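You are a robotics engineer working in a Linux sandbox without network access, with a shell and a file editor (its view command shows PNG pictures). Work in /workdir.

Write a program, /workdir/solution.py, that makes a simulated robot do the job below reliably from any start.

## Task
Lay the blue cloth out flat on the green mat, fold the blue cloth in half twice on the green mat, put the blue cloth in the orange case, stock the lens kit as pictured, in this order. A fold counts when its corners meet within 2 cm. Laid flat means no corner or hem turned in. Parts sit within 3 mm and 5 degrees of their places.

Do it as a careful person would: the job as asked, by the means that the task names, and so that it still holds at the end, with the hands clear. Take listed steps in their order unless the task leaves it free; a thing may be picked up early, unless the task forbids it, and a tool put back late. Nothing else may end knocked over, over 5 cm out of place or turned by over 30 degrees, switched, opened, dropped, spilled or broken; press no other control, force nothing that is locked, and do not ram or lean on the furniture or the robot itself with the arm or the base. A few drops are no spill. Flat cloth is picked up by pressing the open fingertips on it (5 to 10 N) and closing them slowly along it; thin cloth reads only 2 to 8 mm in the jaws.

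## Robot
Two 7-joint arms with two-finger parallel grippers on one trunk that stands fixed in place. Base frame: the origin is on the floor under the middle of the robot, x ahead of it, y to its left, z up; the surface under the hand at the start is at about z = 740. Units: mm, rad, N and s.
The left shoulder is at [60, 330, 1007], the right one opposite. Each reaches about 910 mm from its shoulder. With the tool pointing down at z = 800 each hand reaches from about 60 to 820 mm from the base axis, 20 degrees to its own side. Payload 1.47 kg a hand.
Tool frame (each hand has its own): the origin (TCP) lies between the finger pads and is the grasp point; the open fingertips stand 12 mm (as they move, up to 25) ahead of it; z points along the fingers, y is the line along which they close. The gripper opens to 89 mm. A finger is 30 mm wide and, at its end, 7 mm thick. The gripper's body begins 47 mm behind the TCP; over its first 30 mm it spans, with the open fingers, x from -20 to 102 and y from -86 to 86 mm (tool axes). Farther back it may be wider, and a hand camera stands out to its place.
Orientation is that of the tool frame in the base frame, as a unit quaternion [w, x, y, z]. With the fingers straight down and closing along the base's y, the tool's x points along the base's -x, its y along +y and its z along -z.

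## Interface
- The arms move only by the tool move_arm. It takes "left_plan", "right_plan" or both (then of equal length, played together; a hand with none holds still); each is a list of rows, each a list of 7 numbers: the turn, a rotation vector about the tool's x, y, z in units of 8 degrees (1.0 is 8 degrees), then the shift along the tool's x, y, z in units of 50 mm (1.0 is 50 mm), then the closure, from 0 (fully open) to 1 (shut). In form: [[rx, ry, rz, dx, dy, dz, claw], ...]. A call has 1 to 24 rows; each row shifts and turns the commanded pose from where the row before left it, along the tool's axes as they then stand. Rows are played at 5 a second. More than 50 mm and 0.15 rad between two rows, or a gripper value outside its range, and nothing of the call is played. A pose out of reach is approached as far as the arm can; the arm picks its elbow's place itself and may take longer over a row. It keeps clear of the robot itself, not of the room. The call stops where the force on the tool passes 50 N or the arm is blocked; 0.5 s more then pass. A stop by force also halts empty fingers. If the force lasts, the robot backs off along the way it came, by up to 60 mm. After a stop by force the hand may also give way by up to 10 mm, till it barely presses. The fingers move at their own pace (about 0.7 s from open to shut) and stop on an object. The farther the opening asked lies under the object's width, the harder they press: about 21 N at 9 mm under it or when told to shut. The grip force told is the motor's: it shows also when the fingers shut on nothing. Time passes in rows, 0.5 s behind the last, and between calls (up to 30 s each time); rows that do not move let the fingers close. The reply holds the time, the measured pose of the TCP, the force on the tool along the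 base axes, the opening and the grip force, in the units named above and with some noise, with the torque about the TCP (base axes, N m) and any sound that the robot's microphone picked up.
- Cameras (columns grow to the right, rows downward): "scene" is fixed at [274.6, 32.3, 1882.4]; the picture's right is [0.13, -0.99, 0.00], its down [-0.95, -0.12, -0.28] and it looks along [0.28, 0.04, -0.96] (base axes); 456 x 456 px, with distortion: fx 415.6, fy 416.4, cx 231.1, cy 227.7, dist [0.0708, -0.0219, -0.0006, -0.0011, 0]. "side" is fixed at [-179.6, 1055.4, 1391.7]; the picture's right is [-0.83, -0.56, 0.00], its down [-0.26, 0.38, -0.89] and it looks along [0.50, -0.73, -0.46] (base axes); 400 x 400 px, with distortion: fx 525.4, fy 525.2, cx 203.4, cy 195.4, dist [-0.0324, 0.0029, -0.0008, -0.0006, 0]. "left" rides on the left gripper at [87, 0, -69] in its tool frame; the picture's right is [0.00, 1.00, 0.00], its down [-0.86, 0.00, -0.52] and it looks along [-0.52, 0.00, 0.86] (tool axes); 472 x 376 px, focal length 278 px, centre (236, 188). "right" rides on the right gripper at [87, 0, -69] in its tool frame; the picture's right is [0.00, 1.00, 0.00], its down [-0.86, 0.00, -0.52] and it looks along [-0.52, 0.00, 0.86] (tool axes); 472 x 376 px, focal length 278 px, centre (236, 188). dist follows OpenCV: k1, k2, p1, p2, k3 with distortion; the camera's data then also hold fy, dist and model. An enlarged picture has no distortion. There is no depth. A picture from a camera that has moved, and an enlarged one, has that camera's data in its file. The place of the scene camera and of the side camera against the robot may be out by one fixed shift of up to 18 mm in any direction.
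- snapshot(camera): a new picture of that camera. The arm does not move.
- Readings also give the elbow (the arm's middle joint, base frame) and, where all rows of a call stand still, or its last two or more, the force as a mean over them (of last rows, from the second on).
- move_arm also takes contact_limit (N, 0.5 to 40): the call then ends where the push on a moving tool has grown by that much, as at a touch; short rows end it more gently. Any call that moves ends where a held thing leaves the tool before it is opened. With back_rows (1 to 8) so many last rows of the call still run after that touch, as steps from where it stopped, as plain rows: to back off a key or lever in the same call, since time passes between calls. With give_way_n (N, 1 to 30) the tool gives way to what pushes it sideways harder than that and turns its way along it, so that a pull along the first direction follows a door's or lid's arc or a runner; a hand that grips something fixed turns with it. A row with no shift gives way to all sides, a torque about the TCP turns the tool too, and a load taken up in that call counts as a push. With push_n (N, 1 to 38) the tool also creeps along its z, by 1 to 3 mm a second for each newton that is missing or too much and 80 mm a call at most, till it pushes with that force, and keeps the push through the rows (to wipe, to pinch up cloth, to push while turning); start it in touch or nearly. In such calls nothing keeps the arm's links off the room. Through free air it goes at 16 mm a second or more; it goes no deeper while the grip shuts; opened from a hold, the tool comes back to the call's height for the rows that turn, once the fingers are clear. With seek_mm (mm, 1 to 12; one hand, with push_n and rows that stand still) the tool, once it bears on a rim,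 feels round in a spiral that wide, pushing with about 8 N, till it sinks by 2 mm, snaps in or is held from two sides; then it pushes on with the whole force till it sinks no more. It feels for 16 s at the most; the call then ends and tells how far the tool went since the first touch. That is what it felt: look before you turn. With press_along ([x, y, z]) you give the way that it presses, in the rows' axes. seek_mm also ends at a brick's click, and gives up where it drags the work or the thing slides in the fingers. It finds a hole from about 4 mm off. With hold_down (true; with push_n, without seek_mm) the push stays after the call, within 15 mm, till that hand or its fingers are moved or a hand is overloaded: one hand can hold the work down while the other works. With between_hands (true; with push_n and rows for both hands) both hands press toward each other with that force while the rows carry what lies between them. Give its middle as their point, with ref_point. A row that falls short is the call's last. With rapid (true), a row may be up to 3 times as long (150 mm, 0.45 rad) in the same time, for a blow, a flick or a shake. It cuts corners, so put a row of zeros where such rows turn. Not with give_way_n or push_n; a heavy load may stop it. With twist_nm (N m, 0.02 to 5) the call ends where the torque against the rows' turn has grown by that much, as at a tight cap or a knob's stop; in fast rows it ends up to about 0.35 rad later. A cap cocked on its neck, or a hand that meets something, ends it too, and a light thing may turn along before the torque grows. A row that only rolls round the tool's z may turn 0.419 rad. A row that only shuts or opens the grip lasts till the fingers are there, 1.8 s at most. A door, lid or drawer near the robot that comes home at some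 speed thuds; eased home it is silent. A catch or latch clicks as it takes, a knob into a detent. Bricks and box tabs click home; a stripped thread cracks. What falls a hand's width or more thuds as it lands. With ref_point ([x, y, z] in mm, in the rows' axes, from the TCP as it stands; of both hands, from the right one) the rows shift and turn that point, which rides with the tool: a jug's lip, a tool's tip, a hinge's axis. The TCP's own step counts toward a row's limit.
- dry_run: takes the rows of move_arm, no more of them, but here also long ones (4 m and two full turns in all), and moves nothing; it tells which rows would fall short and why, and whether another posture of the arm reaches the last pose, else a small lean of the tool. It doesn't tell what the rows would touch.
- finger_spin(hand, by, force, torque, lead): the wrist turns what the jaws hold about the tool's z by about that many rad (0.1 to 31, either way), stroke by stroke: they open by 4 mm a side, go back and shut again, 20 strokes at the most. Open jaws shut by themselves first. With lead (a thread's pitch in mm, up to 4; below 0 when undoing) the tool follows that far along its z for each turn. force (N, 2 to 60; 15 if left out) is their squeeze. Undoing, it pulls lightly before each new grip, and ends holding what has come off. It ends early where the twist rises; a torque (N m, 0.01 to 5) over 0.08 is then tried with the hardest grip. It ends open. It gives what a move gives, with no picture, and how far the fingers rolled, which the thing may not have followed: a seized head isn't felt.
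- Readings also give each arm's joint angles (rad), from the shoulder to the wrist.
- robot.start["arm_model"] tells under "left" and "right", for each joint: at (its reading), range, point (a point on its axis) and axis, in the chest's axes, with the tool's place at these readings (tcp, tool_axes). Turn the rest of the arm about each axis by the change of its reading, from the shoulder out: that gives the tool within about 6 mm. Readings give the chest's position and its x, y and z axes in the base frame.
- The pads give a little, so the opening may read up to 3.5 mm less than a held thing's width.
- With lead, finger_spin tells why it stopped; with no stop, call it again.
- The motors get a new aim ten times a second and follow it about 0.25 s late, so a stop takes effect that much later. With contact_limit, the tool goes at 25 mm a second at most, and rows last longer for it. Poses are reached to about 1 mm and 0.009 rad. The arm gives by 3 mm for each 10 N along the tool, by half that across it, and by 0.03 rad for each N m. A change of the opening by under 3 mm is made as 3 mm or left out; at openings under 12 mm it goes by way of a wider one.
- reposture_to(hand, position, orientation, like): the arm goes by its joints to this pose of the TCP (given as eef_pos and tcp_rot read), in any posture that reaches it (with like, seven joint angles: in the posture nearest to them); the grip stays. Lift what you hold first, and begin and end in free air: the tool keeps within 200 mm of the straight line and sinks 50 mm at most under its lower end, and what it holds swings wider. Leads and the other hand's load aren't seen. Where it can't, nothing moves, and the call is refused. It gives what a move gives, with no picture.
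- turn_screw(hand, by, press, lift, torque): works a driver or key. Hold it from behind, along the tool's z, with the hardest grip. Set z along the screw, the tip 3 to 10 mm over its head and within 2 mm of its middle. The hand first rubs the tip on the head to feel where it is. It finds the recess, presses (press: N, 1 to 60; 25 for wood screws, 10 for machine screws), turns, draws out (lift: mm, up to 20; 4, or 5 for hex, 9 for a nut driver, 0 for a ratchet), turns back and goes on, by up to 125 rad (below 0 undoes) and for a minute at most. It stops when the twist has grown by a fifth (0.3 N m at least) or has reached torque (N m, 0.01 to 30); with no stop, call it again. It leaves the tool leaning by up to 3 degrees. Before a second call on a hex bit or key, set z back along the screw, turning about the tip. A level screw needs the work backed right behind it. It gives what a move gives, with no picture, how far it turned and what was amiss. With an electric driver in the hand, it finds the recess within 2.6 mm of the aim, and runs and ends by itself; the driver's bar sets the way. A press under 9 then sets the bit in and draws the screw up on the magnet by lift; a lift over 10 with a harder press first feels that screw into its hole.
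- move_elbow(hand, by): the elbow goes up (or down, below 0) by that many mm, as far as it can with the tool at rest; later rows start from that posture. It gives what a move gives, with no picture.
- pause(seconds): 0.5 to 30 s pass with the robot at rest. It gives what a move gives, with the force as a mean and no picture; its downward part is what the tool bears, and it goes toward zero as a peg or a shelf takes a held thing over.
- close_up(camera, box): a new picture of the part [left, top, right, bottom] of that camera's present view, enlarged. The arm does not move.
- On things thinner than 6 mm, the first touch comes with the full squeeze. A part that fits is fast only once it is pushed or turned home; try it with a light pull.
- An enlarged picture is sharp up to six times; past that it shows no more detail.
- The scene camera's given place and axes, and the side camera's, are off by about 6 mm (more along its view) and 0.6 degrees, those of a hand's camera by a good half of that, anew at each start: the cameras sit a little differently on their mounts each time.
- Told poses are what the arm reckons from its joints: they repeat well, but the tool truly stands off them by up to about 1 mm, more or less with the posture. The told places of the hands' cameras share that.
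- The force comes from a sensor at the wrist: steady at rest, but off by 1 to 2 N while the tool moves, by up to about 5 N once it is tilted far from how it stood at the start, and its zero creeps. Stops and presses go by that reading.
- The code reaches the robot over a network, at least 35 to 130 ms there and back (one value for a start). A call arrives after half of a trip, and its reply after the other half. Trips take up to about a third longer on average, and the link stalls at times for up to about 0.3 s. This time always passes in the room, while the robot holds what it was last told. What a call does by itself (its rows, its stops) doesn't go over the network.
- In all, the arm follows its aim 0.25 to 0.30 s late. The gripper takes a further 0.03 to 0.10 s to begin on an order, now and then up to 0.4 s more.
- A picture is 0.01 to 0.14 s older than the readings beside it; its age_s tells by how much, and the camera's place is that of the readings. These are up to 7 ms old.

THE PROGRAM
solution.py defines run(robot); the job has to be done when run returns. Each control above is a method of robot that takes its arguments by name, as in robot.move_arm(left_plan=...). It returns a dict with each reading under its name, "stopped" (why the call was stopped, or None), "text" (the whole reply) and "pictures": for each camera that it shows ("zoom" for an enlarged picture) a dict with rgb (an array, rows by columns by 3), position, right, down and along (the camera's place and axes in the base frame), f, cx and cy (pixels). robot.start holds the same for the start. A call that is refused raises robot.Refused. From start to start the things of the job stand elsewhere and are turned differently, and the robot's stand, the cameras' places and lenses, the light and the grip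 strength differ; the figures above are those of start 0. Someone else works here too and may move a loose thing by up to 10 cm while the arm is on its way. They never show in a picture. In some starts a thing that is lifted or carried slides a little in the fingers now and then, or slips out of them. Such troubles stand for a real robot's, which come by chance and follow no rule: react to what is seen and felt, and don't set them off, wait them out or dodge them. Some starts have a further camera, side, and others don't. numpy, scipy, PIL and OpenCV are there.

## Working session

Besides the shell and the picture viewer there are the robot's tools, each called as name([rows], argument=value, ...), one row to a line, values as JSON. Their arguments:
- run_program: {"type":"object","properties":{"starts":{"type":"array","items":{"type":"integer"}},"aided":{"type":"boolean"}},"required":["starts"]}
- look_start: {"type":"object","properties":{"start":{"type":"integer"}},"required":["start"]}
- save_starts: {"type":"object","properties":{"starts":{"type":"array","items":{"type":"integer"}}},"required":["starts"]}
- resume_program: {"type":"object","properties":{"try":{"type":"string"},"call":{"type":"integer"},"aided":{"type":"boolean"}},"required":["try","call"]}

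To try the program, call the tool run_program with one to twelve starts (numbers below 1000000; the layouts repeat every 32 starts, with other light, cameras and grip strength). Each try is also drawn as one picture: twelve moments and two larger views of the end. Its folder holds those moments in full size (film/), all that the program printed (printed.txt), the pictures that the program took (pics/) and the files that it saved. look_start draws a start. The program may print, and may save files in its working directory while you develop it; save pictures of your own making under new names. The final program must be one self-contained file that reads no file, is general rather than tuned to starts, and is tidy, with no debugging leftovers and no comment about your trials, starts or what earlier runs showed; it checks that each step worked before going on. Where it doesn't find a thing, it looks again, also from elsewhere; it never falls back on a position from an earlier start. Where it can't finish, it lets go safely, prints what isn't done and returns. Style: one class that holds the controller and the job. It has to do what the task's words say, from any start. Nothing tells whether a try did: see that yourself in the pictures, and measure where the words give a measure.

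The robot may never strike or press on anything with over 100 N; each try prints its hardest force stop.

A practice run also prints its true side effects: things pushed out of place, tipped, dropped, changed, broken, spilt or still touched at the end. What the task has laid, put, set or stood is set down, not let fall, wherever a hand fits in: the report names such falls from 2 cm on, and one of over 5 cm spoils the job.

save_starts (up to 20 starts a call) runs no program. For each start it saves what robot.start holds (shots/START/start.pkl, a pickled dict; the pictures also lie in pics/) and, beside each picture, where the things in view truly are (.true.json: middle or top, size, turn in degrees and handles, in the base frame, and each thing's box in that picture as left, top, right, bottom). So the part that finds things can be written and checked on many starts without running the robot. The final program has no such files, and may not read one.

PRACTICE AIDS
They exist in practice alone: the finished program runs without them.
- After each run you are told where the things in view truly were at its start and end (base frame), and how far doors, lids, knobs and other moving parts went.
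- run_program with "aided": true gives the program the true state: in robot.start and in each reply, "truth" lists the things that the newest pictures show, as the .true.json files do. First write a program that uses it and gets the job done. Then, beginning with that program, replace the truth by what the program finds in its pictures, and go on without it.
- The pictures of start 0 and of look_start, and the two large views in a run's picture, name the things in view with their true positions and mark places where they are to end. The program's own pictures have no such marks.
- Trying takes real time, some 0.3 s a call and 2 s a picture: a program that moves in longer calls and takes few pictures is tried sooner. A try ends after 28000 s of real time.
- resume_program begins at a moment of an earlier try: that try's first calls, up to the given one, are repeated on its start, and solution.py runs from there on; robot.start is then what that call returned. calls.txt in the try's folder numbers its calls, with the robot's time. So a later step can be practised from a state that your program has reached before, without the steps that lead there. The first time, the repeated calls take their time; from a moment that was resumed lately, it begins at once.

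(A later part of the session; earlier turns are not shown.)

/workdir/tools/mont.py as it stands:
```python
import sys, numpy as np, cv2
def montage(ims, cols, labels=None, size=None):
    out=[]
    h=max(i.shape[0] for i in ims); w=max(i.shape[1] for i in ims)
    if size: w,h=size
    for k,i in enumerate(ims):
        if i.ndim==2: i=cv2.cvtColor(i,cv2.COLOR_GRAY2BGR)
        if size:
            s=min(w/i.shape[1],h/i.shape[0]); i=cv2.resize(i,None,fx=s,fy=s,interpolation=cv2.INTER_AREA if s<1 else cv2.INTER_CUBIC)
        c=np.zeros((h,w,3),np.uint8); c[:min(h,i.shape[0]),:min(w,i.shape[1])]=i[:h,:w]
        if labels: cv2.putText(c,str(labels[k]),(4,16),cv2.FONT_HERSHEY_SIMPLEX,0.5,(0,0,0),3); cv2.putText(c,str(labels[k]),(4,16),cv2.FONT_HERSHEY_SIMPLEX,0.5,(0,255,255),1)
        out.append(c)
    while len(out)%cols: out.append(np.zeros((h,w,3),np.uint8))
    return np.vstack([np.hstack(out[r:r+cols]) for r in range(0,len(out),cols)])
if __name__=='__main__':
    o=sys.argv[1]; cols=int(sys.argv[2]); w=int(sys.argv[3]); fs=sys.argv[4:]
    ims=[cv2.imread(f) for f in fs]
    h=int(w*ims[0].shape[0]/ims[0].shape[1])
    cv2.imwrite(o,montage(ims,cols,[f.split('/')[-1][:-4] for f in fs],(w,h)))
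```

```bash
cd /workdir && cat src/c_kit.py src/g_parts.py
```

```text
# ---------------------------------------------------------------------------------- the kit

# Colours against that of the mat: the logarithms of red/green, blue/green and brightness, and their leeway.
GREEN = (0.0, 0.0, -0.1), (0.10, 0.10, 0.6)
BLUE = (-0.19, 0.62, -0.2), (0.2, 0.22, 0.8)
ORANGE = (0.97, -0.38, -0.2), (0.2, 0.28, 0.5)
GREY = (0.29, 0.26, -0.2), (0.1, 0.08, 0.35)
WHITE = (0.32, 0.20, 0.62), (0.08, 0.06, 0.33)
CREAM = (0.33, 0.09, 0.58), (0.08, 0.06, 0.33)
GLASS = (0.15, 0.24, 0.48), (0.08, 0.07, 0.33)
TEAL = (-0.48, 0.23, -0.07), (0.22, 0.10, 0.33)
DARK_TEAL = (-0.5, 0.13, -0.7), (0.28, 0.13, 0.6)
BROWN = (0.48, -0.2, -0.9), (0.25, 0.22, 0.5)
YELLOW = (0.43, -0.8, -0.4), (0.14, 0.38, 0.6)
RED = (1.0, -0.03, -0.9), (0.3, 0.17, 0.5)
BLACK = (0.15, 0.1, -1.4), (0.2, 0.2, 0.4)

CASE_HALF = (140.0, 100.0)
CASE_FLOOR = 4.0
FOAM_TOP = 24.5
COMPARTMENT = -38.5
HOLE_ROW = 98.2
CARRY = 100.0


@dataclass(frozen=True)
class Part:
    """A round part that stands upright, and its hole in the foam."""
    name: str
    height: float
    radius: float
    top_radius: float
    grip_height: float
    top: tuple
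    body: tuple
    hole: float
    hole_radius: float


PARTS = (Part("lens fluid bottle", 75.7, 16.0, 9.1, 42.0, WHITE, BROWN, 72.6, 17.0),
         Part("swab tube", 81.5, 13.5, 13.5, 72.0, WHITE, YELLOW, 33.6, 14.0),
         Part("tissue pot", 45.7, 19.5, 19.5, 41.0, TEAL, DARK_TEAL, -8.2, 20.0),
         Part("pen torch", 63.6, 9.5, 9.3, 55.0, CREAM, RED, -46.2, 9.9),
         Part("pocket microscope", 48.3, 12.5, 10.1, 42.0, GLASS, BLACK, -77.1, 11.4))


def find_mount(picture):
    """How a hand's camera truly sits, from the outline of the open fingers; None if that does not show."""
    edges = [((15.3, 51.9, 8), (15.3, 51.9, -4)), ((15.3, 47.2, 10.3), (15.3, 50.9, 10.3)),
             ((11, 44.35, 10.45), (-11, 44.35, 10.45)), ((-14.15, 44.35, 6), (-14.15, 44.35, -18))]
    fingers = np.concatenate([strokes(np.linspace(*edge, 14) * [1, side, 1]) for edge in edges for side in (1, -1)])
    fingers, view = (fingers - CAMERA_IN_TOOL) @ CAMERA_AXES, View(picture)

    def outline(mount):
        return view.eye + (fingers - mount[:3]) @ Rotation.from_rotvec(mount[3:], degrees=True).as_matrix() @ view.axes.T

    shifts = grid([0, 0, 0], [13.5, 13.5, 12], [1.5, 1.5, 3])
    shift = shifts[view.likeliest(view.eye + (fingers[::3] - shifts[:, None, None]) @ view.axes.T)]
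    mount, share = view.fit(outline, np.r_[shift, 0, 0, 0], np.repeat([5, 0.2], 3), (6, 4, 2.5, 2))
    return mount if share > 0.7 else None


def find_green(picture):
    """The colour in which a picture shows the mat; None if it shows too little of it."""
    pixels = picture["rgb"].reshape(-1, 3).astype(float)
    r, g, b = pixels.T
    mat = (g > 1.12 * r) & (g > 1.05 * b) & (g > 40)
    return np.median(pixels[mat], 0) if mat.mean() > 0.08 else None


def find_part(view, part, middle, half, base=0.0):
    """Where a part stands in this view, on a level `base` above the table, and how sure that is."""
    step = 1.0 if np.max(half) < 200 else 1.5
    top = view.plan(middle, half, TABLE + base + part.height, step)
    foot = view.plan(middle, half, TABLE + base + 22, step)
    like_top = top.match(part.top)
    filled = top.mean_round(like_top, 0.8 * part.top_radius)
    body = np.clip(foot.mean_round(foot.match(part.body), part.radius + 2) / 0.2, 0, 1)
    score = filled * (1 + 0.5 * body) - top.mean_round(like_top, part.top_radius + 4, part.top_radius + 1)
    score = cv2.GaussianBlur(score, (0, 0), 1.0)
    return top.points(score == score.max())[0], float(score.max())


def fit_part(view, part, point, base=0.0):
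    """The exact place of a part from the rim of its top; None if no such rim shows there."""
    scale = view.focal / np.linalg.norm(view.eye - [*point, TABLE + base + part.height])
    point, share = view.fit(lambda centre: strokes(circle(centre, TABLE + base + part.height, part.top_radius)),
                            point, np.full(2, 3.0), np.maximum(np.array([1.8, 1.2, 0.8]) * scale, 1.5))
    return point if share > 0.45 else None


def find_case(view, middle, half):
    """The case's frame, with the foam at its front end, and how sure that is."""
    plan = view.plan(middle, np.add(half, 200), TABLE + FOAM_TOP, 1.5)
    orange, grey = plan.match(ORANGE), plan.match(GREY)
    holes = [np.concatenate([circle((HOLE_ROW, part.hole), 0, part.hole_radius + more, 5)[1:, :2] for part in PARTS]) for more in (-3, 3)]
    signs = [(orange, border(Frame(np.array([COMPARTMENT, 0]), 0).corners(93, 90), 7)),
             (-orange - grey / 2, border(Frame(np.zeros(2), 0).corners(*np.add(CASE_HALF, 5)), 7)),
             (grey - orange, grid([HOLE_ROW, 0], [33, 88], [66, 22])), (-grey / 2, holes[0]), (grey / 2, holes[1])]
    places, angles, step = grid(middle, np.broadcast_to(half, 2), (9, 9)), np.arange(-180, 180, 6), 9.0
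    share = plan.sample(cv2.blur(orange, (130, 130)), places)
    places = places[share >= 0.25 * share.max()]
    for _ in range(3):
        scores = np.zeros((len(angles), len(places)))
        for layer, spots in signs:
            layers = cv2.GaussianBlur(np.dstack([layer, plan.seen.astype(np.float32)]), (0, 0), 0.7 + step / 4)
            for score, angle in zip(scores, angles):
                total, seen = plan.sample(layers, places[:, None] + Frame(np.zeros(2), angle).at(*spots.T)).mean(1).T
                score += total / np.maximum(seen, 0.4)
        angle, place = np.unravel_index(np.argmax(scores), scores.shape)
        case, step = Frame(places[place], float(angles[angle])), step / 3
        places, angles = grid(case.centre, (5 * step, 5 * step), (step, step)), case.angle + np.arange(-5, 6) * step / 1.5
    return case, float(scores.max())


def fit_hole(view, part, point):
    """The exact place of a part's empty hole, from its rim and the edge of its floor; None if it does not show."""
    rim, floor = (strokes(circle((0, 0), TABLE + level, part.hole_radius)) for level in (FOAM_TOP, CASE_FLOOR))
    through = view.on_level(view.project(floor.mean(1) + [*point, 0]), TABLE + FOAM_TOP)
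    edges = np.concatenate([rim, floor[np.linalg.norm(through - point, axis=1) < part.hole_radius - 2]])
    places = grid([*point, 0], [10, 10, 0], [0.8, 0.8, 1])
    guess = places[view.likeliest(edges + places[:, None, None]), :2]
    point, share = view.fit(lambda centre: edges + [*centre, 0], guess, np.full(2, 2.0), (5, 4))
    return point if share > 0.6 else None
    # ------------------------------------------------------------------------------ the parts

    def others(self, part):
        """The rims of the parts other than this one."""
        return np.concatenate([circle(point, 0, other.radius, 12)[:, :2] for other, point in self.parts.items() if other != part])

    def grip_yaw(self, part, point, tilt):
        """The yaw that leaves the fingers most room round a part."""
        rims = np.vstack([self.others(part), border(self.case.corners(*CASE_HALF), 20)])
        outward = azimuth("right", point)

        def merit(yaw):
            room = Frame(point, yaw).outside(rims, 17 + tilt / 2, part.radius + 26).min()
            reach = reach_margin("right", grip_pose(point, CARRY + part.grip_height, yaw, tilt))
            return min(room, 15) + min(reach, 20) - 0.03 * abs(yaw - outward)

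        return max(outward + np.arange(-90, 91, 10), key=merit)

    def hover(self, part, point, yaw, tilt):
        """Bring the right hand to the height at which it carries a part, above a point."""
        pose = grip_pose(point, CARRY + part.grip_height, yaw, tilt)
        self.move(right=[self.raised("right", tip_of(pose)[2] - TABLE), pose])

    def locate(self, part, tilt):
        """Hover over a part and find its exact place; tell the yaw to take it with."""
        for _ in range(5):
            aim = self.parts[part]
            yaw = self.grip_yaw(part, aim, tilt)
            self.opening["right"] = FULL_OPENING
            self.hover(part, aim, yaw, tilt)
            point, score = find_part(self.picture("right"), part, aim, 120)
            if score < (0.6 if dist(point, aim) < 15 else 0.95):
                self.search_part(part)
                continue
            self.parts[part] = point
            if dist(point, aim) < 15:
                exact = fit_part(self.zoom("right", point, part.height), part, point)
                self.parts[part] = point if exact is None else exact
                return yaw
        raise Trouble(f"the {part.name} is not where it seemed to be")

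    def holds(self, part):
        return self.opening["right"] == 0 and -9 < self.width("right") - 2 * part.radius < 3

    def check_part(self, part):
        if not self.holds(part):
            raise Trouble(f"the {part.name} is not in the fingers")

    def pick(self, part, tilt):
        """Take a standing part with the right hand and lift it."""
        yaw = self.locate(part, tilt)
        point = self.parts[part]
        self.opening["right"] = 2 * part.radius + 22
        self.move(step=20, right=grip_pose(point, part.height + 25, yaw, tilt))
        if self.feel("right", grip_pose(point, part.grip_height, yaw, tilt), 4):
            raise Trouble(f"the fingers met something at the {part.name}")
        self.set_jaws(right=0)
        self.check_part(part)
        self.move(step=25, right=lifted(self.pose("right"), CARRY))
        return yaw

    def bring(self, part, point, yaw, tilt):
        self.move(step=30, right=grip_pose(point, CARRY + part.grip_height, yaw, tilt))
        self.check_part(part)

    def release(self, part):
        """Open the fingers a little and lift them off a part."""
        self.set_jaws(right=2 * part.radius + 14)
        pose = self.pose("right")
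        self.move(step=20, right=lifted(pose, max(TABLE + CARRY + part.grip_height - tip_of(pose)[2] - 12, 0)))

    def stand(self, part, point, yaw, tilt):
        """Set the held part down on the mat."""
        self.bring(part, point, yaw, tilt)
        self.move(step=20, right=grip_pose(point, part.grip_height + 30, yaw, tilt))
        self.feel("right", grip_pose(point, part.grip_height - 8, yaw, tilt), 3)
        self.parts[part] = point
        self.release(part)

    def free_spot(self, part, cloth):
        """A place on the mat where a part is in nothing's way."""
        spots = grid(self.mat(0).mean(0) - [150, 0], (120, (self.left_edge - self.right_edge) / 2 - 30), (10, 10))
        spots = spots[[reach_margin("right", grip_pose(spot, CARRY + part.grip_height, 0, 0)) > 20 for spot in spots]]
        rooms = [self.out_of_the_way(spots, cloth), gaps(spots, self.others(part)) - 40, gaps(spots, self.obstacles) - 45,
                 self.case.outside(spots, *CASE_HALF) - 45, spots[:, 0] - self.front - 25, spots[:, 1] - self.right_edge - 25]
        return spots[np.argmax(np.min(rooms, 0))]

    def make_room(self, cloth):
        """Stand aside the parts that are in the cloth's way."""
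        def stand_aside(part):
            tilt = self.lean_for("right", azimuth("right", self.parts[part]), self.parts[part], height=CARRY + part.grip_height)[0]
            self.pick(part, tilt)
            spot = self.free_spot(part, cloth)
            self.stand(part, spot, self.grip_yaw(part, spot, tilt), tilt)

        for part in sorted(PARTS, key=lambda part: self.out_of_the_way(self.parts[part], cloth)):
            if self.out_of_the_way(self.parts[part], cloth) < 0:
                self.persist(f"Moving the {part.name} aside", 4, lambda: stand_aside(part), lambda: self.release(part))
        self.park("right")

    def hole(self, part):
        return self.case.at(HOLE_ROW, part.hole)

    def sight_hole(self, part, yaw, tilt):
        """Bring the held part over its hole and find the hole's exact place; tell the yaw to set it in with."""
        for _ in range(4):
            yaw, hole = nearest(self.case.angle + 90, yaw, 180), self.hole(part)
            self.bring(part, hole, yaw, tilt)
            exact = fit_hole(self.zoom("right", hole, FOAM_TOP), part, hole)
            if exact is not None:
                self.case = Frame(self.case.centre + exact - hole, self.case.angle)
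                return yaw
            self.move(step=30, right=self.raised("right", 280))
            case, score = find_case(self.picture("right"), self.case.centre, 130)
            if score > 1.2:
                self.case = case
        raise Trouble(f"the hole for the {part.name} is not to be seen")

    def sink(self, part, yaw, tilt):
        """Lower the held part into its hole, tapping round that place where it meets the foam.

        A part that has slid in the fingers lands early in the hole too: a tap beside the hole tells which it was.
        """
        rings = [radius * heading(angle) for radius, step in ((0, 360), (1.3, 60), (2.5, 30)) for angle in range(0, 360, step)]
        foam, clear = 0.0, FOAM_TOP + 26
        for offset in [rings[0], 8 * self.case.ahead, *rings]:
            floor = grip_pose(self.hole(part) + offset, CASE_FLOOR + part.grip_height, yaw, tilt)
            self.move(step=15, right=[lifted(self.pose("right"), floor[2] + clear - self.pose("right")[2]), lifted(floor, clear)])
            self.feel("right", lifted(floor, -4), 2.5, step=4)
            self.check_part(part)
            level = self.pose("right")[2] - floor[2]
            if level < max(foam - 14, 5):
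                return
            foam, clear = max(foam, level), max(foam, level) + (5 if foam else 26)
        raise Trouble(f"the {part.name} does not go into its hole")

    def seat(self, part):
        """Take a part and set it into its hole in the foam."""
        hole, height = self.hole(part), CARRY + part.grip_height
        yaw = nearest(self.case.angle + 90, azimuth("right", hole), 180)
        tilt = max(self.lean_for("right", azimuth("right", self.parts[part]), self.parts[part], height=height)[0],
                   self.lean_for("right", yaw, hole, height=height)[0])
        self.pick(part, tilt)
        self.sink(part, self.sight_hole(part, yaw, tilt), tilt)
        self.parts[part] = self.hole(part)
        self.release(part)
        self.check_seat(part)

    def check_seat(self, part):
        view = self.zoom("right", self.hole(part), CASE_FLOOR + part.height)
        point, score = find_part(view, part, self.hole(part), 20, CASE_FLOOR)
        if score < 0.5 or dist(point, self.hole(part)) > 4.5:
            raise Trouble(f"the {part.name} does not sit in its hole")

    def stock(self):
        for part in PARTS:
            self.persist(f"Stocking the {part.name}", 4, lambda: self.seat(part), lambda: self.release(part))
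        self.park("right")

    @staticmethod
    def persist(step, tries, attempt, tidy):
        """Try a step till it works, tidying up after each try that does not."""
        for _ in range(tries):
            try:
                return attempt()
            except Trouble as trouble:
                print(f"{step}: {trouble}.")
                tidy()
        raise Trouble(f"{step} did not work")
```

```bash
cd /workdir && cat tools/exp_fold1_over.py tools/exp_fold2_drape.py tools/exp_kit.py tools/lg.sh tools/v.sh tools/pm.sh tools/data.py
```

```text
def run(robot):
    j=dev(robot); j.act('snapshot',camera='scene'); j.true_layout(); out=[]
    try:
        xf=j.mat[:,0].min()
        C=np.array(j.T['blue cloth']['own_corners']); F=Frame(C.mean(0)[:2],nearest(bearing(C[1]-C[0]),0,90))
        j.pinch(**{h:j.reaching(h,F.at(0,SG[h]*128),0,F.angle+90) for h in HANDS})
        sd={h:SG[h]*128 for h in HANDS}
        j.carry(F,sd,[(0,150,0)],20)
        G=Frame(np.array([xf,40.]),0); j.sb=[100,150,300,350]
        j.carry(G,sd,[(-35,160,0),(-35,75,0)],25); side(j); loc(j,'hang',G)
        j.carry(G,sd,[(30,70,20),(72,52,30),(104,18,35)],15); loc(j,'laid',G)
        j.slip_off(*HANDS); side(j)
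        cloth=j.look_at_cloth(G.at(80,0)); loc(j,'fold1',G); out.append(('F1',j.n,gaps(j),sides(cloth)))
    except Exception as e: out.append(repr(e))
    print(out,'%.0f'%(_time.time()-j.t0))
def run(robot):
    j=dev(robot); j.act('snapshot',camera='scene'); j.true_layout(); out=[]
    try:
        xf=j.mat[:,0].min(); C=np.array(j.T['blue cloth']['own_corners']); G=Frame(np.array([xf,C[:,1].mean()]),0); j.sb=[100,150,300,350]
        r=40; h='right'; OFF=22; E=124
        def P(a,hh,w,s=OFF,r=r): return jaw(G,h,a,hh,w,r,s,-1,0)
        def Q(a,hh,s=0,r=0): return tip_pose(G.at(a,s),hh,0,0,r)
        j.opening.update(right=50); j.move(left=j.way_to('left',Q(E-22,130)))
        j.move(right=j.way_to(h,P(-55,20,50)))
        j.move(step=10,right=[P(-50,-26,50),P(-12,-26,50)])
        j.move(step=4,right=P(-9,-3,50)); loc(j,'under',G)
        glide(j,[(w,{h:P(-9,-3,w)}) for w in (43,36,29,22,15,8,0)],3); loc(j,'shut',G)
        j.pinch(left=Q(E-22,0)); side(j); loc(j,'pinched',G)
        D=E-22+6
        def both(L,step): j.move(step=step,right=[P(a,hh,0,s+o) for a,hh,s,o,_ in L],left=[Q(a+D,hh,s,rr) for a,hh,s,o,rr in L]); j.check_hold(*HANDS)
        both([(-9,25,0,OFF,0),(20,155,0,OFF,0),(40,155,70,OFF,20)],15); side(j); loc(j,'up',G)
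        both([(40,130,70,OFF,25),(40,105,20,OFF,30)],15); side(j); loc(j,'mid',G)
        both([(40,40,-50,OFF,35),(40,16,-90,OFF,35)],15); loc(j,'down',G); both([(40,16,-115,OFF,35)],15); loc(j,'down',G); both([(40,16,-140,OFF,35)],15); side(j); loc(j,'down',G)
        j.slip_off(*HANDS); side(j)
        cloth=j.look_at_cloth(G.at(100,0)); loc(j,'fold2',G); out.append(('F2',j.n,gaps(j),sides(cloth)))
        j.look_down('left',G.at(100,0),260,0)
    except Exception as e: out.append(repr(e))
    print(out,'%.0f'%(_time.time()-j.t0))
def run(robot):
    j=dev(robot); out=[]
    def err(p): return '%.1f'%dist(j.parts[p],j.T[p.name]['centre']) if p.name in j.T else '?'
    try:
        for h in HANDS: j.take_easy_posture(h)
        for h in HANDS: j.calibrate(h)
        cloth=j.survey(); m=j.T['green mat']; M=_rect(m['top'],m['size'],m['yaw'])
        out.append(['%.0f'%v for v in (j.front-M[:,0].min(),j.right_edge-M[:,1].min(),j.left_edge-M[:,1].max())]); out.append([err(p) for p in PARTS])
        j.work=j.choose_work_place(); j.brink=j.choose_brink(); j.log(j.work,j.brink,j.cameras)
        im=np.full((640,1400,3),255,np.uint8); P=lambda p:np.round(np.stack([700-np.asarray(p)[...,1],900-np.asarray(p)[...,0]],-1)).astype(np.int32)
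        cv2.polylines(im,[P(j.mat(0)),P(j.work.corners(150,150)),P(cloth.outline)],True,(0,150,0),3)
        for p in P(j.obstacles): cv2.circle(im,tuple(map(int,p)),4,(0,0,255),-1)
        j.save('map',im)
        j.make_room(cloth); j.log('## room made')
        j.stock(); j.act('snapshot',camera='scene')
        c=j.T['lens kit case']; C=Frame(np.array(c['centre'][:2]),c['yaw'])
        out.append(j.taps); j.log([(np.round(C.local(j.T[p.name]['centre'])-[HOLE_ROW,p.hole]).astype(int).tolist(),int(j.T[p.name]['foot_top_z'][0]-740),j.T[p.name]['tilt']) for p in PARTS if p.name in j.T])
    except Exception as e:
        import traceback; j.log(traceback.format_exc()); out.append(repr(e))
    print(str(out).replace("'","").replace(' ',''),'%.0f'%(_time.time()-j.t0))
#!/bin/bash
cd /workdir; cat $(ls -d runs/* | tail -1)/log.txt | grep -v -E "snapshot|close_up|touch_down|^work" | cut -c1-${1:-130}
#!/bin/bash
# v.sh cols width nper [regex] [run]: montage of dev pictures of the last run
cd /workdir; N=${5:-$(ls runs | tail -1 | cut -d_ -f1)}
python3 - "$N" "$@" <<'P'
import sys,glob,re; sys.path.insert(0,'tools')
from mont import *
N,cols,w,per=sys.argv[1],*map(int,sys.argv[2:5]); pat=sys.argv[5] if len(sys.argv)>5 else ''
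ims=[];L=[]
for d in sorted(glob.glob(f'runs/{N}_*'),key=lambda d:int(re.findall(r'start(\d+)',d)[0])):
    fs=[f for f in sorted(glob.glob(d+'/v[0-9]*.jpg')) if re.search(pat,f)]
    if not fs and pat: continue
    if per>0: fs=fs[:per]
    if per<0: fs=fs[per:]
    for f in fs: ims.append(cv2.imread(f)); L.append(d.split('_')[-1][5:]+':'+f.split('/')[-1][4:-4])
    for k in range(abs(per)-len(fs)): ims.append(np.zeros((9,9,3),np.uint8)); L.append('')
cv2.imwrite('view/a.png',montage(ims,cols,L,(w,w)))
P
#!/bin/bash
# pm.sh cols width regex [last n]: montage of the last pictures of the last run folder
cd /workdir; python3 - "$@" <<'P'
import sys,glob,re; sys.path.insert(0,'tools')
from mont import *
d=sorted(glob.glob('runs/*'))[-1]
cols,w,pat=int(sys.argv[1]),int(sys.argv[2]),sys.argv[3]; n=int(sys.argv[4]) if len(sys.argv)>4 else 99
fs=[f for f in sorted(glob.glob(d+'/pics/*.png')) if re.search(pat,f.split('/')[-1]) and not f.split('/')[-1].startswith('000')][-n:]
cv2.imwrite('view/a.png',montage([cv2.imread(f) for f in fs],cols,[f.split('/')[-1] for f in fs],(w,int(w*.8))))
P
import pickle,glob,re,sys,numpy as np,cv2
sys.path.insert(0,'/workdir/tools')
from mont import montage
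np.set_printoptions(precision=1,suppress=True,linewidth=200)
def load(run='052'):
    return {int(re.findall(r'start(\d+)',f)[0]):pickle.load(open(f,'rb'))['pics'] for f in sorted(glob.glob(f'/workdir/runs/{run}_*/data.pkl'))}
def bgr(p): return np.ascontiguousarray((p['rgb'] if isinstance(p,dict) else p)[:,:,::-1])
def out(ims,cols,labels=None,size=None): cv2.imwrite('/workdir/view/a.png',montage(ims,cols,labels,size))
def source(*parts):
    ns={}; exec(compile(''.join(open(f).read() for f in sorted(glob.glob('/workdir/src/[a-y]_*.py'))),'src','exec'),ns); return ns
PARTS=('lens fluid bottle','swab tube','tissue pot','pen torch','pocket microscope')
```

resume_program(try="018_start24", call=60, aided=true)

```text
start 24: the program ran to its end; ended at 190 s after 13 calls; force stops 0; side effects: lk cloth is still touched; picture: runs/056_start24/film.png
truly, at the start (base frame, mm): blue cloth middle [605.0, 192.0, 761.0], its own corners [[596.0, 299.0, 741.0], [548.0, 212.0, 748.0], [547.0, 111.0, 741.0], [642.0, 128.0, 761.0]], 20% lying open; green mat top [625.0, 5.0, 740.0], turned 90.0 degrees; orange case top [616.0, -200.0, 744.0], turned 88.0 degrees; lens kit case middle [614.0, -239.0, 754.0], turned -92.0 degrees; lens fluid bottle middle [379.0, -240.0, 778.0], turned 46.0 degrees; swab tube middle [442.0, -325.0, 781.0], turned -116.0 degrees; tissue pot middle [346.0, -82.0, 763.0], turned 156.0 degrees; pen torch middle [322.0, -355.0, 772.0], turned -50.0 degrees; pocket microscope middle [478.0, -231.0, 764.0], turned 80.0 degrees
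truly, at the end (base frame, mm): blue cloth middle [742.0, 212.0, 769.0], its own corners [[646.0, 292.0, 751.0], [764.0, 164.0, 764.0], [627.0, 214.0, 752.0], [808.0, 246.0, 821.0]], 25% lying open; green mat top [625.0, 5.0, 740.0], turned 90.0 degrees; orange case top [616.0, -200.0, 744.0], turned 88.0 degrees; lens kit case middle [614.0, -239.0, 754.0], turned -92.0 degrees; lens fluid bottle middle [379.0, -240.0, 778.0], turned 46.0 degrees; swab tube middle [442.0, -325.0, 781.0], turned -116.0 degrees; tissue pot middle [346.0, -82.0, 763.0], turned 156.0 degrees; pen torch middle [322.0, -355.0, 772.0], turned -50.0 degrees; pocket microscope middle [478.0, -231.0, 764.0], turned 80.0 degrees; burnt lens middle [685.0, 640.0, 755.0], turned 90.0 degrees; lens coaster middle [685.0, 640.0, 743.0], turned -90.0 degrees
["Trouble('the left hand did not get to [851. 253. 793.]')"] 52
```

```bash
cd /workdir && ls runs | grep ^018 | tr '\n' ' ' && ls runs/018_start24 | tr '\n' ' ' && tools/v.sh 8 220 8 'look_at' 018
```

```text
018_start0 018_start1 018_start12 018_start14 018_start18 018_start24 018_start27 018_start3 018_start30 018_start5 calls.txt film film.png log.txt pics printed.txt solution.py v01_5_look_at_clot.jpg v02_14_take_side_ed.jpg v03_27_look_at_clot.jpg v04_38_look_at_clot.jpg v05_47_take_side_ed.jpg v06_60_look_at_clot.jpg v07_74_look_at_clot.jpg v08_83_take_side_ed.jpg v09_96_look_at_clot.jpg 
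```

View /workdir/view/a.png

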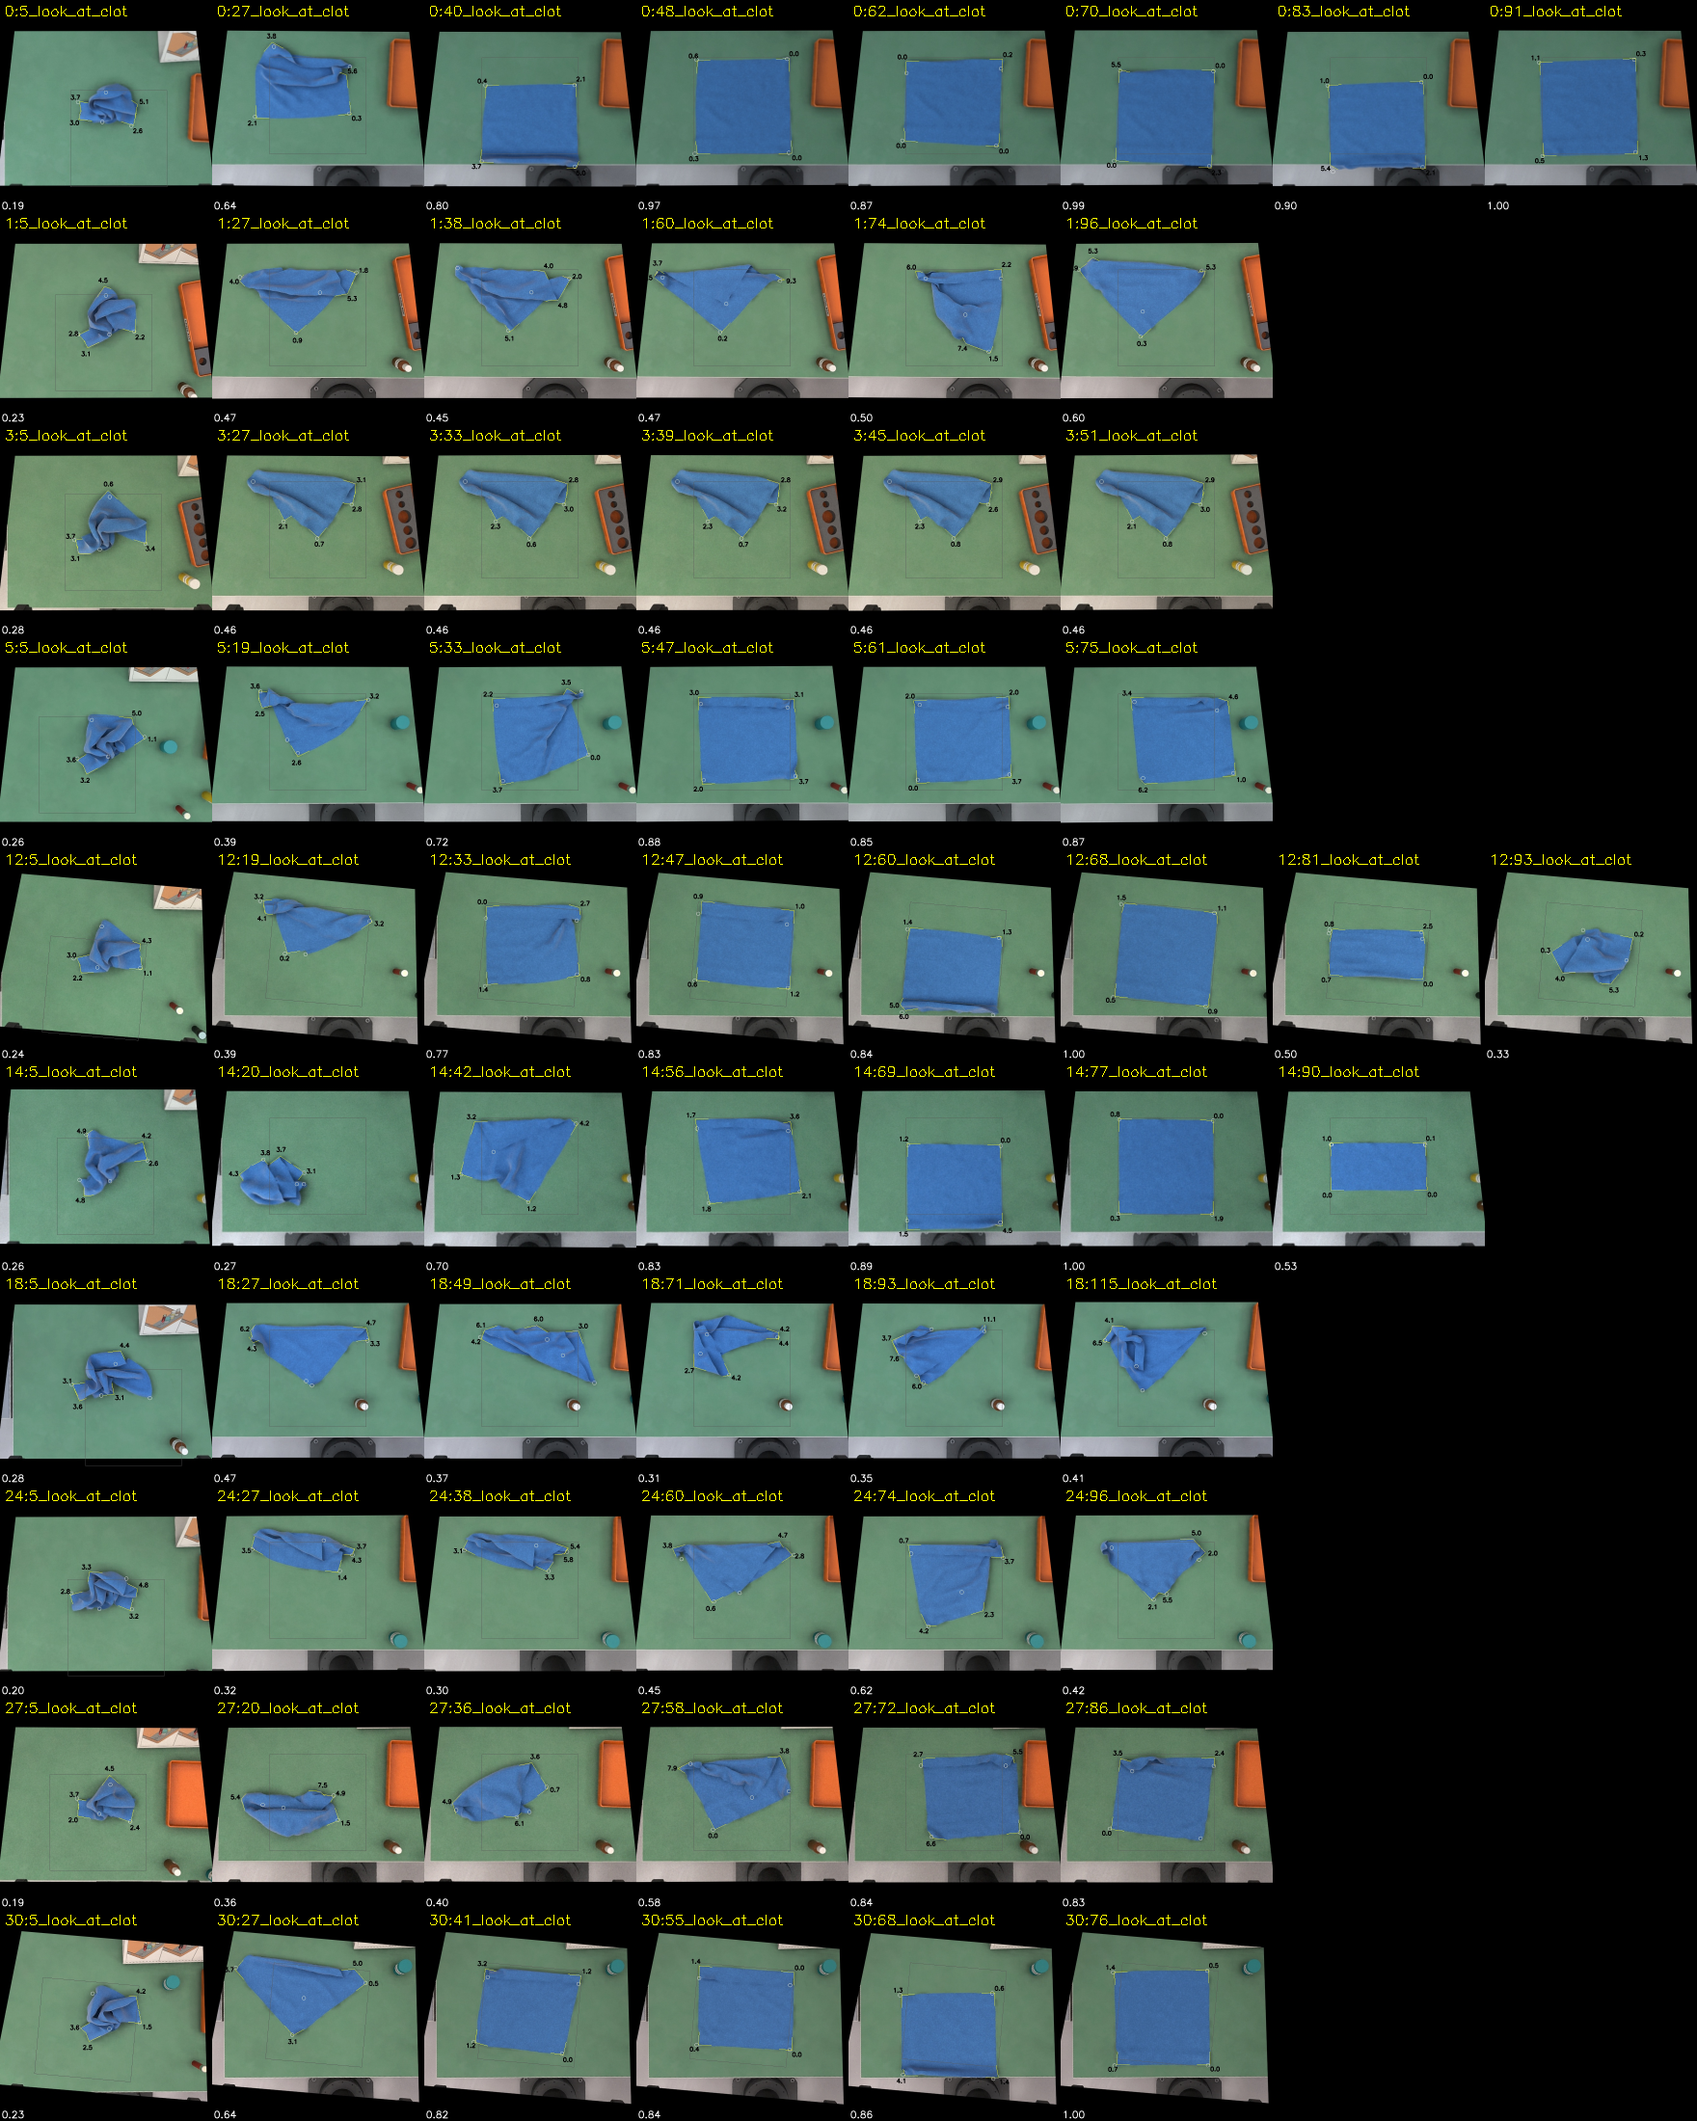

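```bash
cd /workdir && cat tools/t_plan.py tools/layouts.py && python3 tools/t_plan.py 2>&1 | tail -34
```

```text
import sys,time; sys.path.insert(0,'/workdir/tools')
from data import *
import layouts
S=source(); globals().update(S); exec(open('/workdir/tools/dev.py').read())
class R: start={}
ims=[]
for s in range(32):
    j=Job(R); j.T=T=layouts.things(s); j.log=lambda *a:None; Dev.true_layout(j)
    class cl: outline=border(np.array(T['blue cloth']['corners'])[:,:2],10)
    k=.24; im=np.full((210,360,3),255,np.uint8)
    P=lambda p:np.round(np.stack([180-np.asarray(p)[...,1]*k,210-(np.asarray(p)[...,0]-250)*k],-1)).astype(np.int32)
    cv2.fillPoly(im,[P(j.mat(0))],(170,220,170))
    g=grid((600,0),(300,700),(8,8)); 
    for p in P(g[j.out_of_the_way(g,cl)<0]): cv2.circle(im,tuple(map(int,p)),1,(200,235,200),-1)
    for p in P(j.obstacles): cv2.circle(im,tuple(map(int,p)),1,(0,100,255),-1)
    cv2.polylines(im,[P(j.work.corners(150,150))],True,(255,0,0)); cv2.polylines(im,[P(Frame(j.brink.at(50,0),0).corners(75,150))],True,(255,0,255))
    cv2.fillPoly(im,[P(np.array(T['blue cloth']['corners']))],(255,160,80)); n=0
    for part in sorted(j.parts,key=lambda p:j.out_of_the_way(j.parts[p],cl)):
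        p=j.parts[part]
        if j.out_of_the_way(p,cl)<0:
            q=j.free_spot(part,cl); j.parts[part]=q; cv2.line(im,tuple(map(int,P(p))),tuple(map(int,P(q))),(0,0,255)); n+=1
        cv2.circle(im,tuple(map(int,P(j.parts[part]))),int(part.radius*k+1),(0,0,0),-1)
    print(s,j.front,j.work.centre,j.work.angle,'room %.0f'%j.work.outside(j.obstacles,150,150).min(),'brink',j.brink.centre[1],'room %.0f'%Frame(j.brink.at(90,0),0).outside(j.obstacles,110,150).min(),n,'worst %.0f'%min(j.out_of_the_way(p,cl) for p in j.parts.values()))
    ims.append(im)
out(ims,5,list(range(32)))
import json,glob,numpy as np,cv2,sys
sys.path.insert(0,'/workdir/tools')
from mont import montage
def things(s):
    T={}
    for f in sorted(glob.glob(f'/workdir/shots/{s}/pics/*.true.json')):
        d=json.load(open(f))
        for x in (d if isinstance(d,list) else d['things']): T.setdefault(x['name'],x)
    return T
def rect(c,size,yaw):
    a=np.radians(yaw); u=np.array([np.cos(a),np.sin(a)]); v=np.array([-u[1],u[0]])
    return np.array([np.array(c[:2])+i*u*size[0]/2+j*v*size[1]/2 for i,j in((1,1),(1,-1),(-1,-1),(-1,1))])
if __name__=='__main__':
    ims=[]
    for s in range(32):
        T=things(s); k=.24; im=np.full((210,360,3),255,np.uint8)
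        P=lambda p:np.round(np.stack([180-np.asarray(p)[...,1]*k,210-(np.asarray(p)[...,0]-250)*k],-1)).astype(np.int32)
        m=T['green mat']; cv2.fillPoly(im,[P(rect(m['top'],m['size'],m['yaw']))],(170,220,170))
        for n,col in(('lens kit case',(0,120,255)),('leaflet',(150,150,150))):
            if n in T: c=T[n]; cv2.fillPoly(im,[P(rect(c['centre'],c['size'],c['yaw']))],col)
        if 'orange case' in T: c=T['orange case']; cv2.polylines(im,[P(rect(c['top'],c['size'],c['yaw']))],True,(0,0,150))
        if 'blue cloth' in T: cv2.fillPoly(im,[P(np.array(T['blue cloth']['corners']))],(255,120,0))
        for n in('lens fluid bottle','swab tube','tissue pot','pen torch','pocket microscope'):
            if n in T: cv2.circle(im,tuple(int(v) for v in P(T[n]['centre'])),int(T[n]['size'][0]*k/2+1),(0,0,0),-1)
        for y,col in((330,(200,0,200)),(-330,(0,0,255))): cv2.circle(im,tuple(int(v) for v in P([60,y])),int(790*k),col,1)
        ims.append(im)
    cv2.imwrite('/workdir/view/a.png',montage(ims,5,list(range(32))))
0 365.0 [565. 180.] 0 room 55 brink 155.0 room 30 0 worst 91
1 415.0 [590. 165.] 0 room 78 brink 95.0 room 33 1 worst 102
2 415.0 [602.5 182.5] -5 room 51 brink 155.0 room 26 2 worst 86
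3 365.0 [565. 160.] 0 room 46 brink 115.00000000000006 room 30 1 worst 95
4 415.0 [602.5 162.5] -5 room 93 brink 95.00000000000006 room 35 2 worst 16
5 315.0 [490. 160.] 0 room 94 brink 95.00000000000006 room 135 2 worst 25
6 415.0 [590. 160.] 0 room 68 brink 105.00000000000006 room 24 2 worst 96
7 465.0 [640.  50.] 0 room 54 brink 95.0 room 99 3 worst 10
8 365.0 [565. 200.] 0 room 50 brink 145.0 room 27 3 worst 202
9 415.0 [590. 160.] 0 room 50 brink 125.00000000000006 room 28 2 worst 53
10 365.0 [565. 175.] 0 room 51 brink 155.0 room 32 4 worst 25
11 415.0 [602.5 172.5] -5 room 61 brink 135.0 room 30 3 worst 65
12 365.0 [552.5 142.5] -5 room 96 brink 95.00000000000006 room 147 1 worst 44
13 315.0 [490. 160.] 0 room 88 brink 95.00000000000006 room 38 2 worst 55
14 365.0 [590. -10.] 0 room 50 brink 95.00000000000006 room 254 0 worst 63
15 365.0 [540. 170.] 0 room 72 brink 115.0 room 28 4 worst 20
16 315.0 [515. 140.] 0 room 73 brink 95.00000000000006 room 57 2 worst 55
17 365.0 [565. 185.] 0 room 52 brink 135.0 room 34 2 worst 25
18 365.0 [540. 165.] 0 room 93 brink 105.0 room 33 1 worst 50
19 415.0 [602.5 202.5] -5 room 51 brink 185.0 room 28 2 worst 25
20 365.0 [540. 250.] 0 room 50 brink 225.0 room 25 1 worst 30
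21 415.0 [623.7 286.3] -15 room 43 brink 215.0 room 28 1 worst 107
22 315.0 [490. 160.] 0 room 94 brink 95.00000000000006 room 55 3 worst 15
23 365.0 [540. 165.] 0 room 53 brink 135.0 room 25 3 worst 35
24 315.0 [490. 160.] 0 room 94 brink 95.00000000000006 room 41 1 worst 111
25 365.0 [540. 165.] 0 room 84 brink 105.0 room 26 4 worst 15
26 415.0 [602.5 152.5] -5 room 88 brink 95.0 room 75 3 worst 35
27 315.0 [515. 175.] 0 room 58 brink 145.00000000000006 room 28 1 worst 108
28 415.0 [623.7 296.3] -15 room 52 brink 235.0 room 27 1 worst 170
29 415.0 [590. 165.] 0 room 47 brink 125.0 room 30 2 worst 45
30 365.0 [552.5 142.5] -5 room 96 brink 95.00000000000006 room 150 1 worst 67
31 365.0 [552.5 297.5] -5 room 51 brink 275.0 room 29 1 worst 91
```

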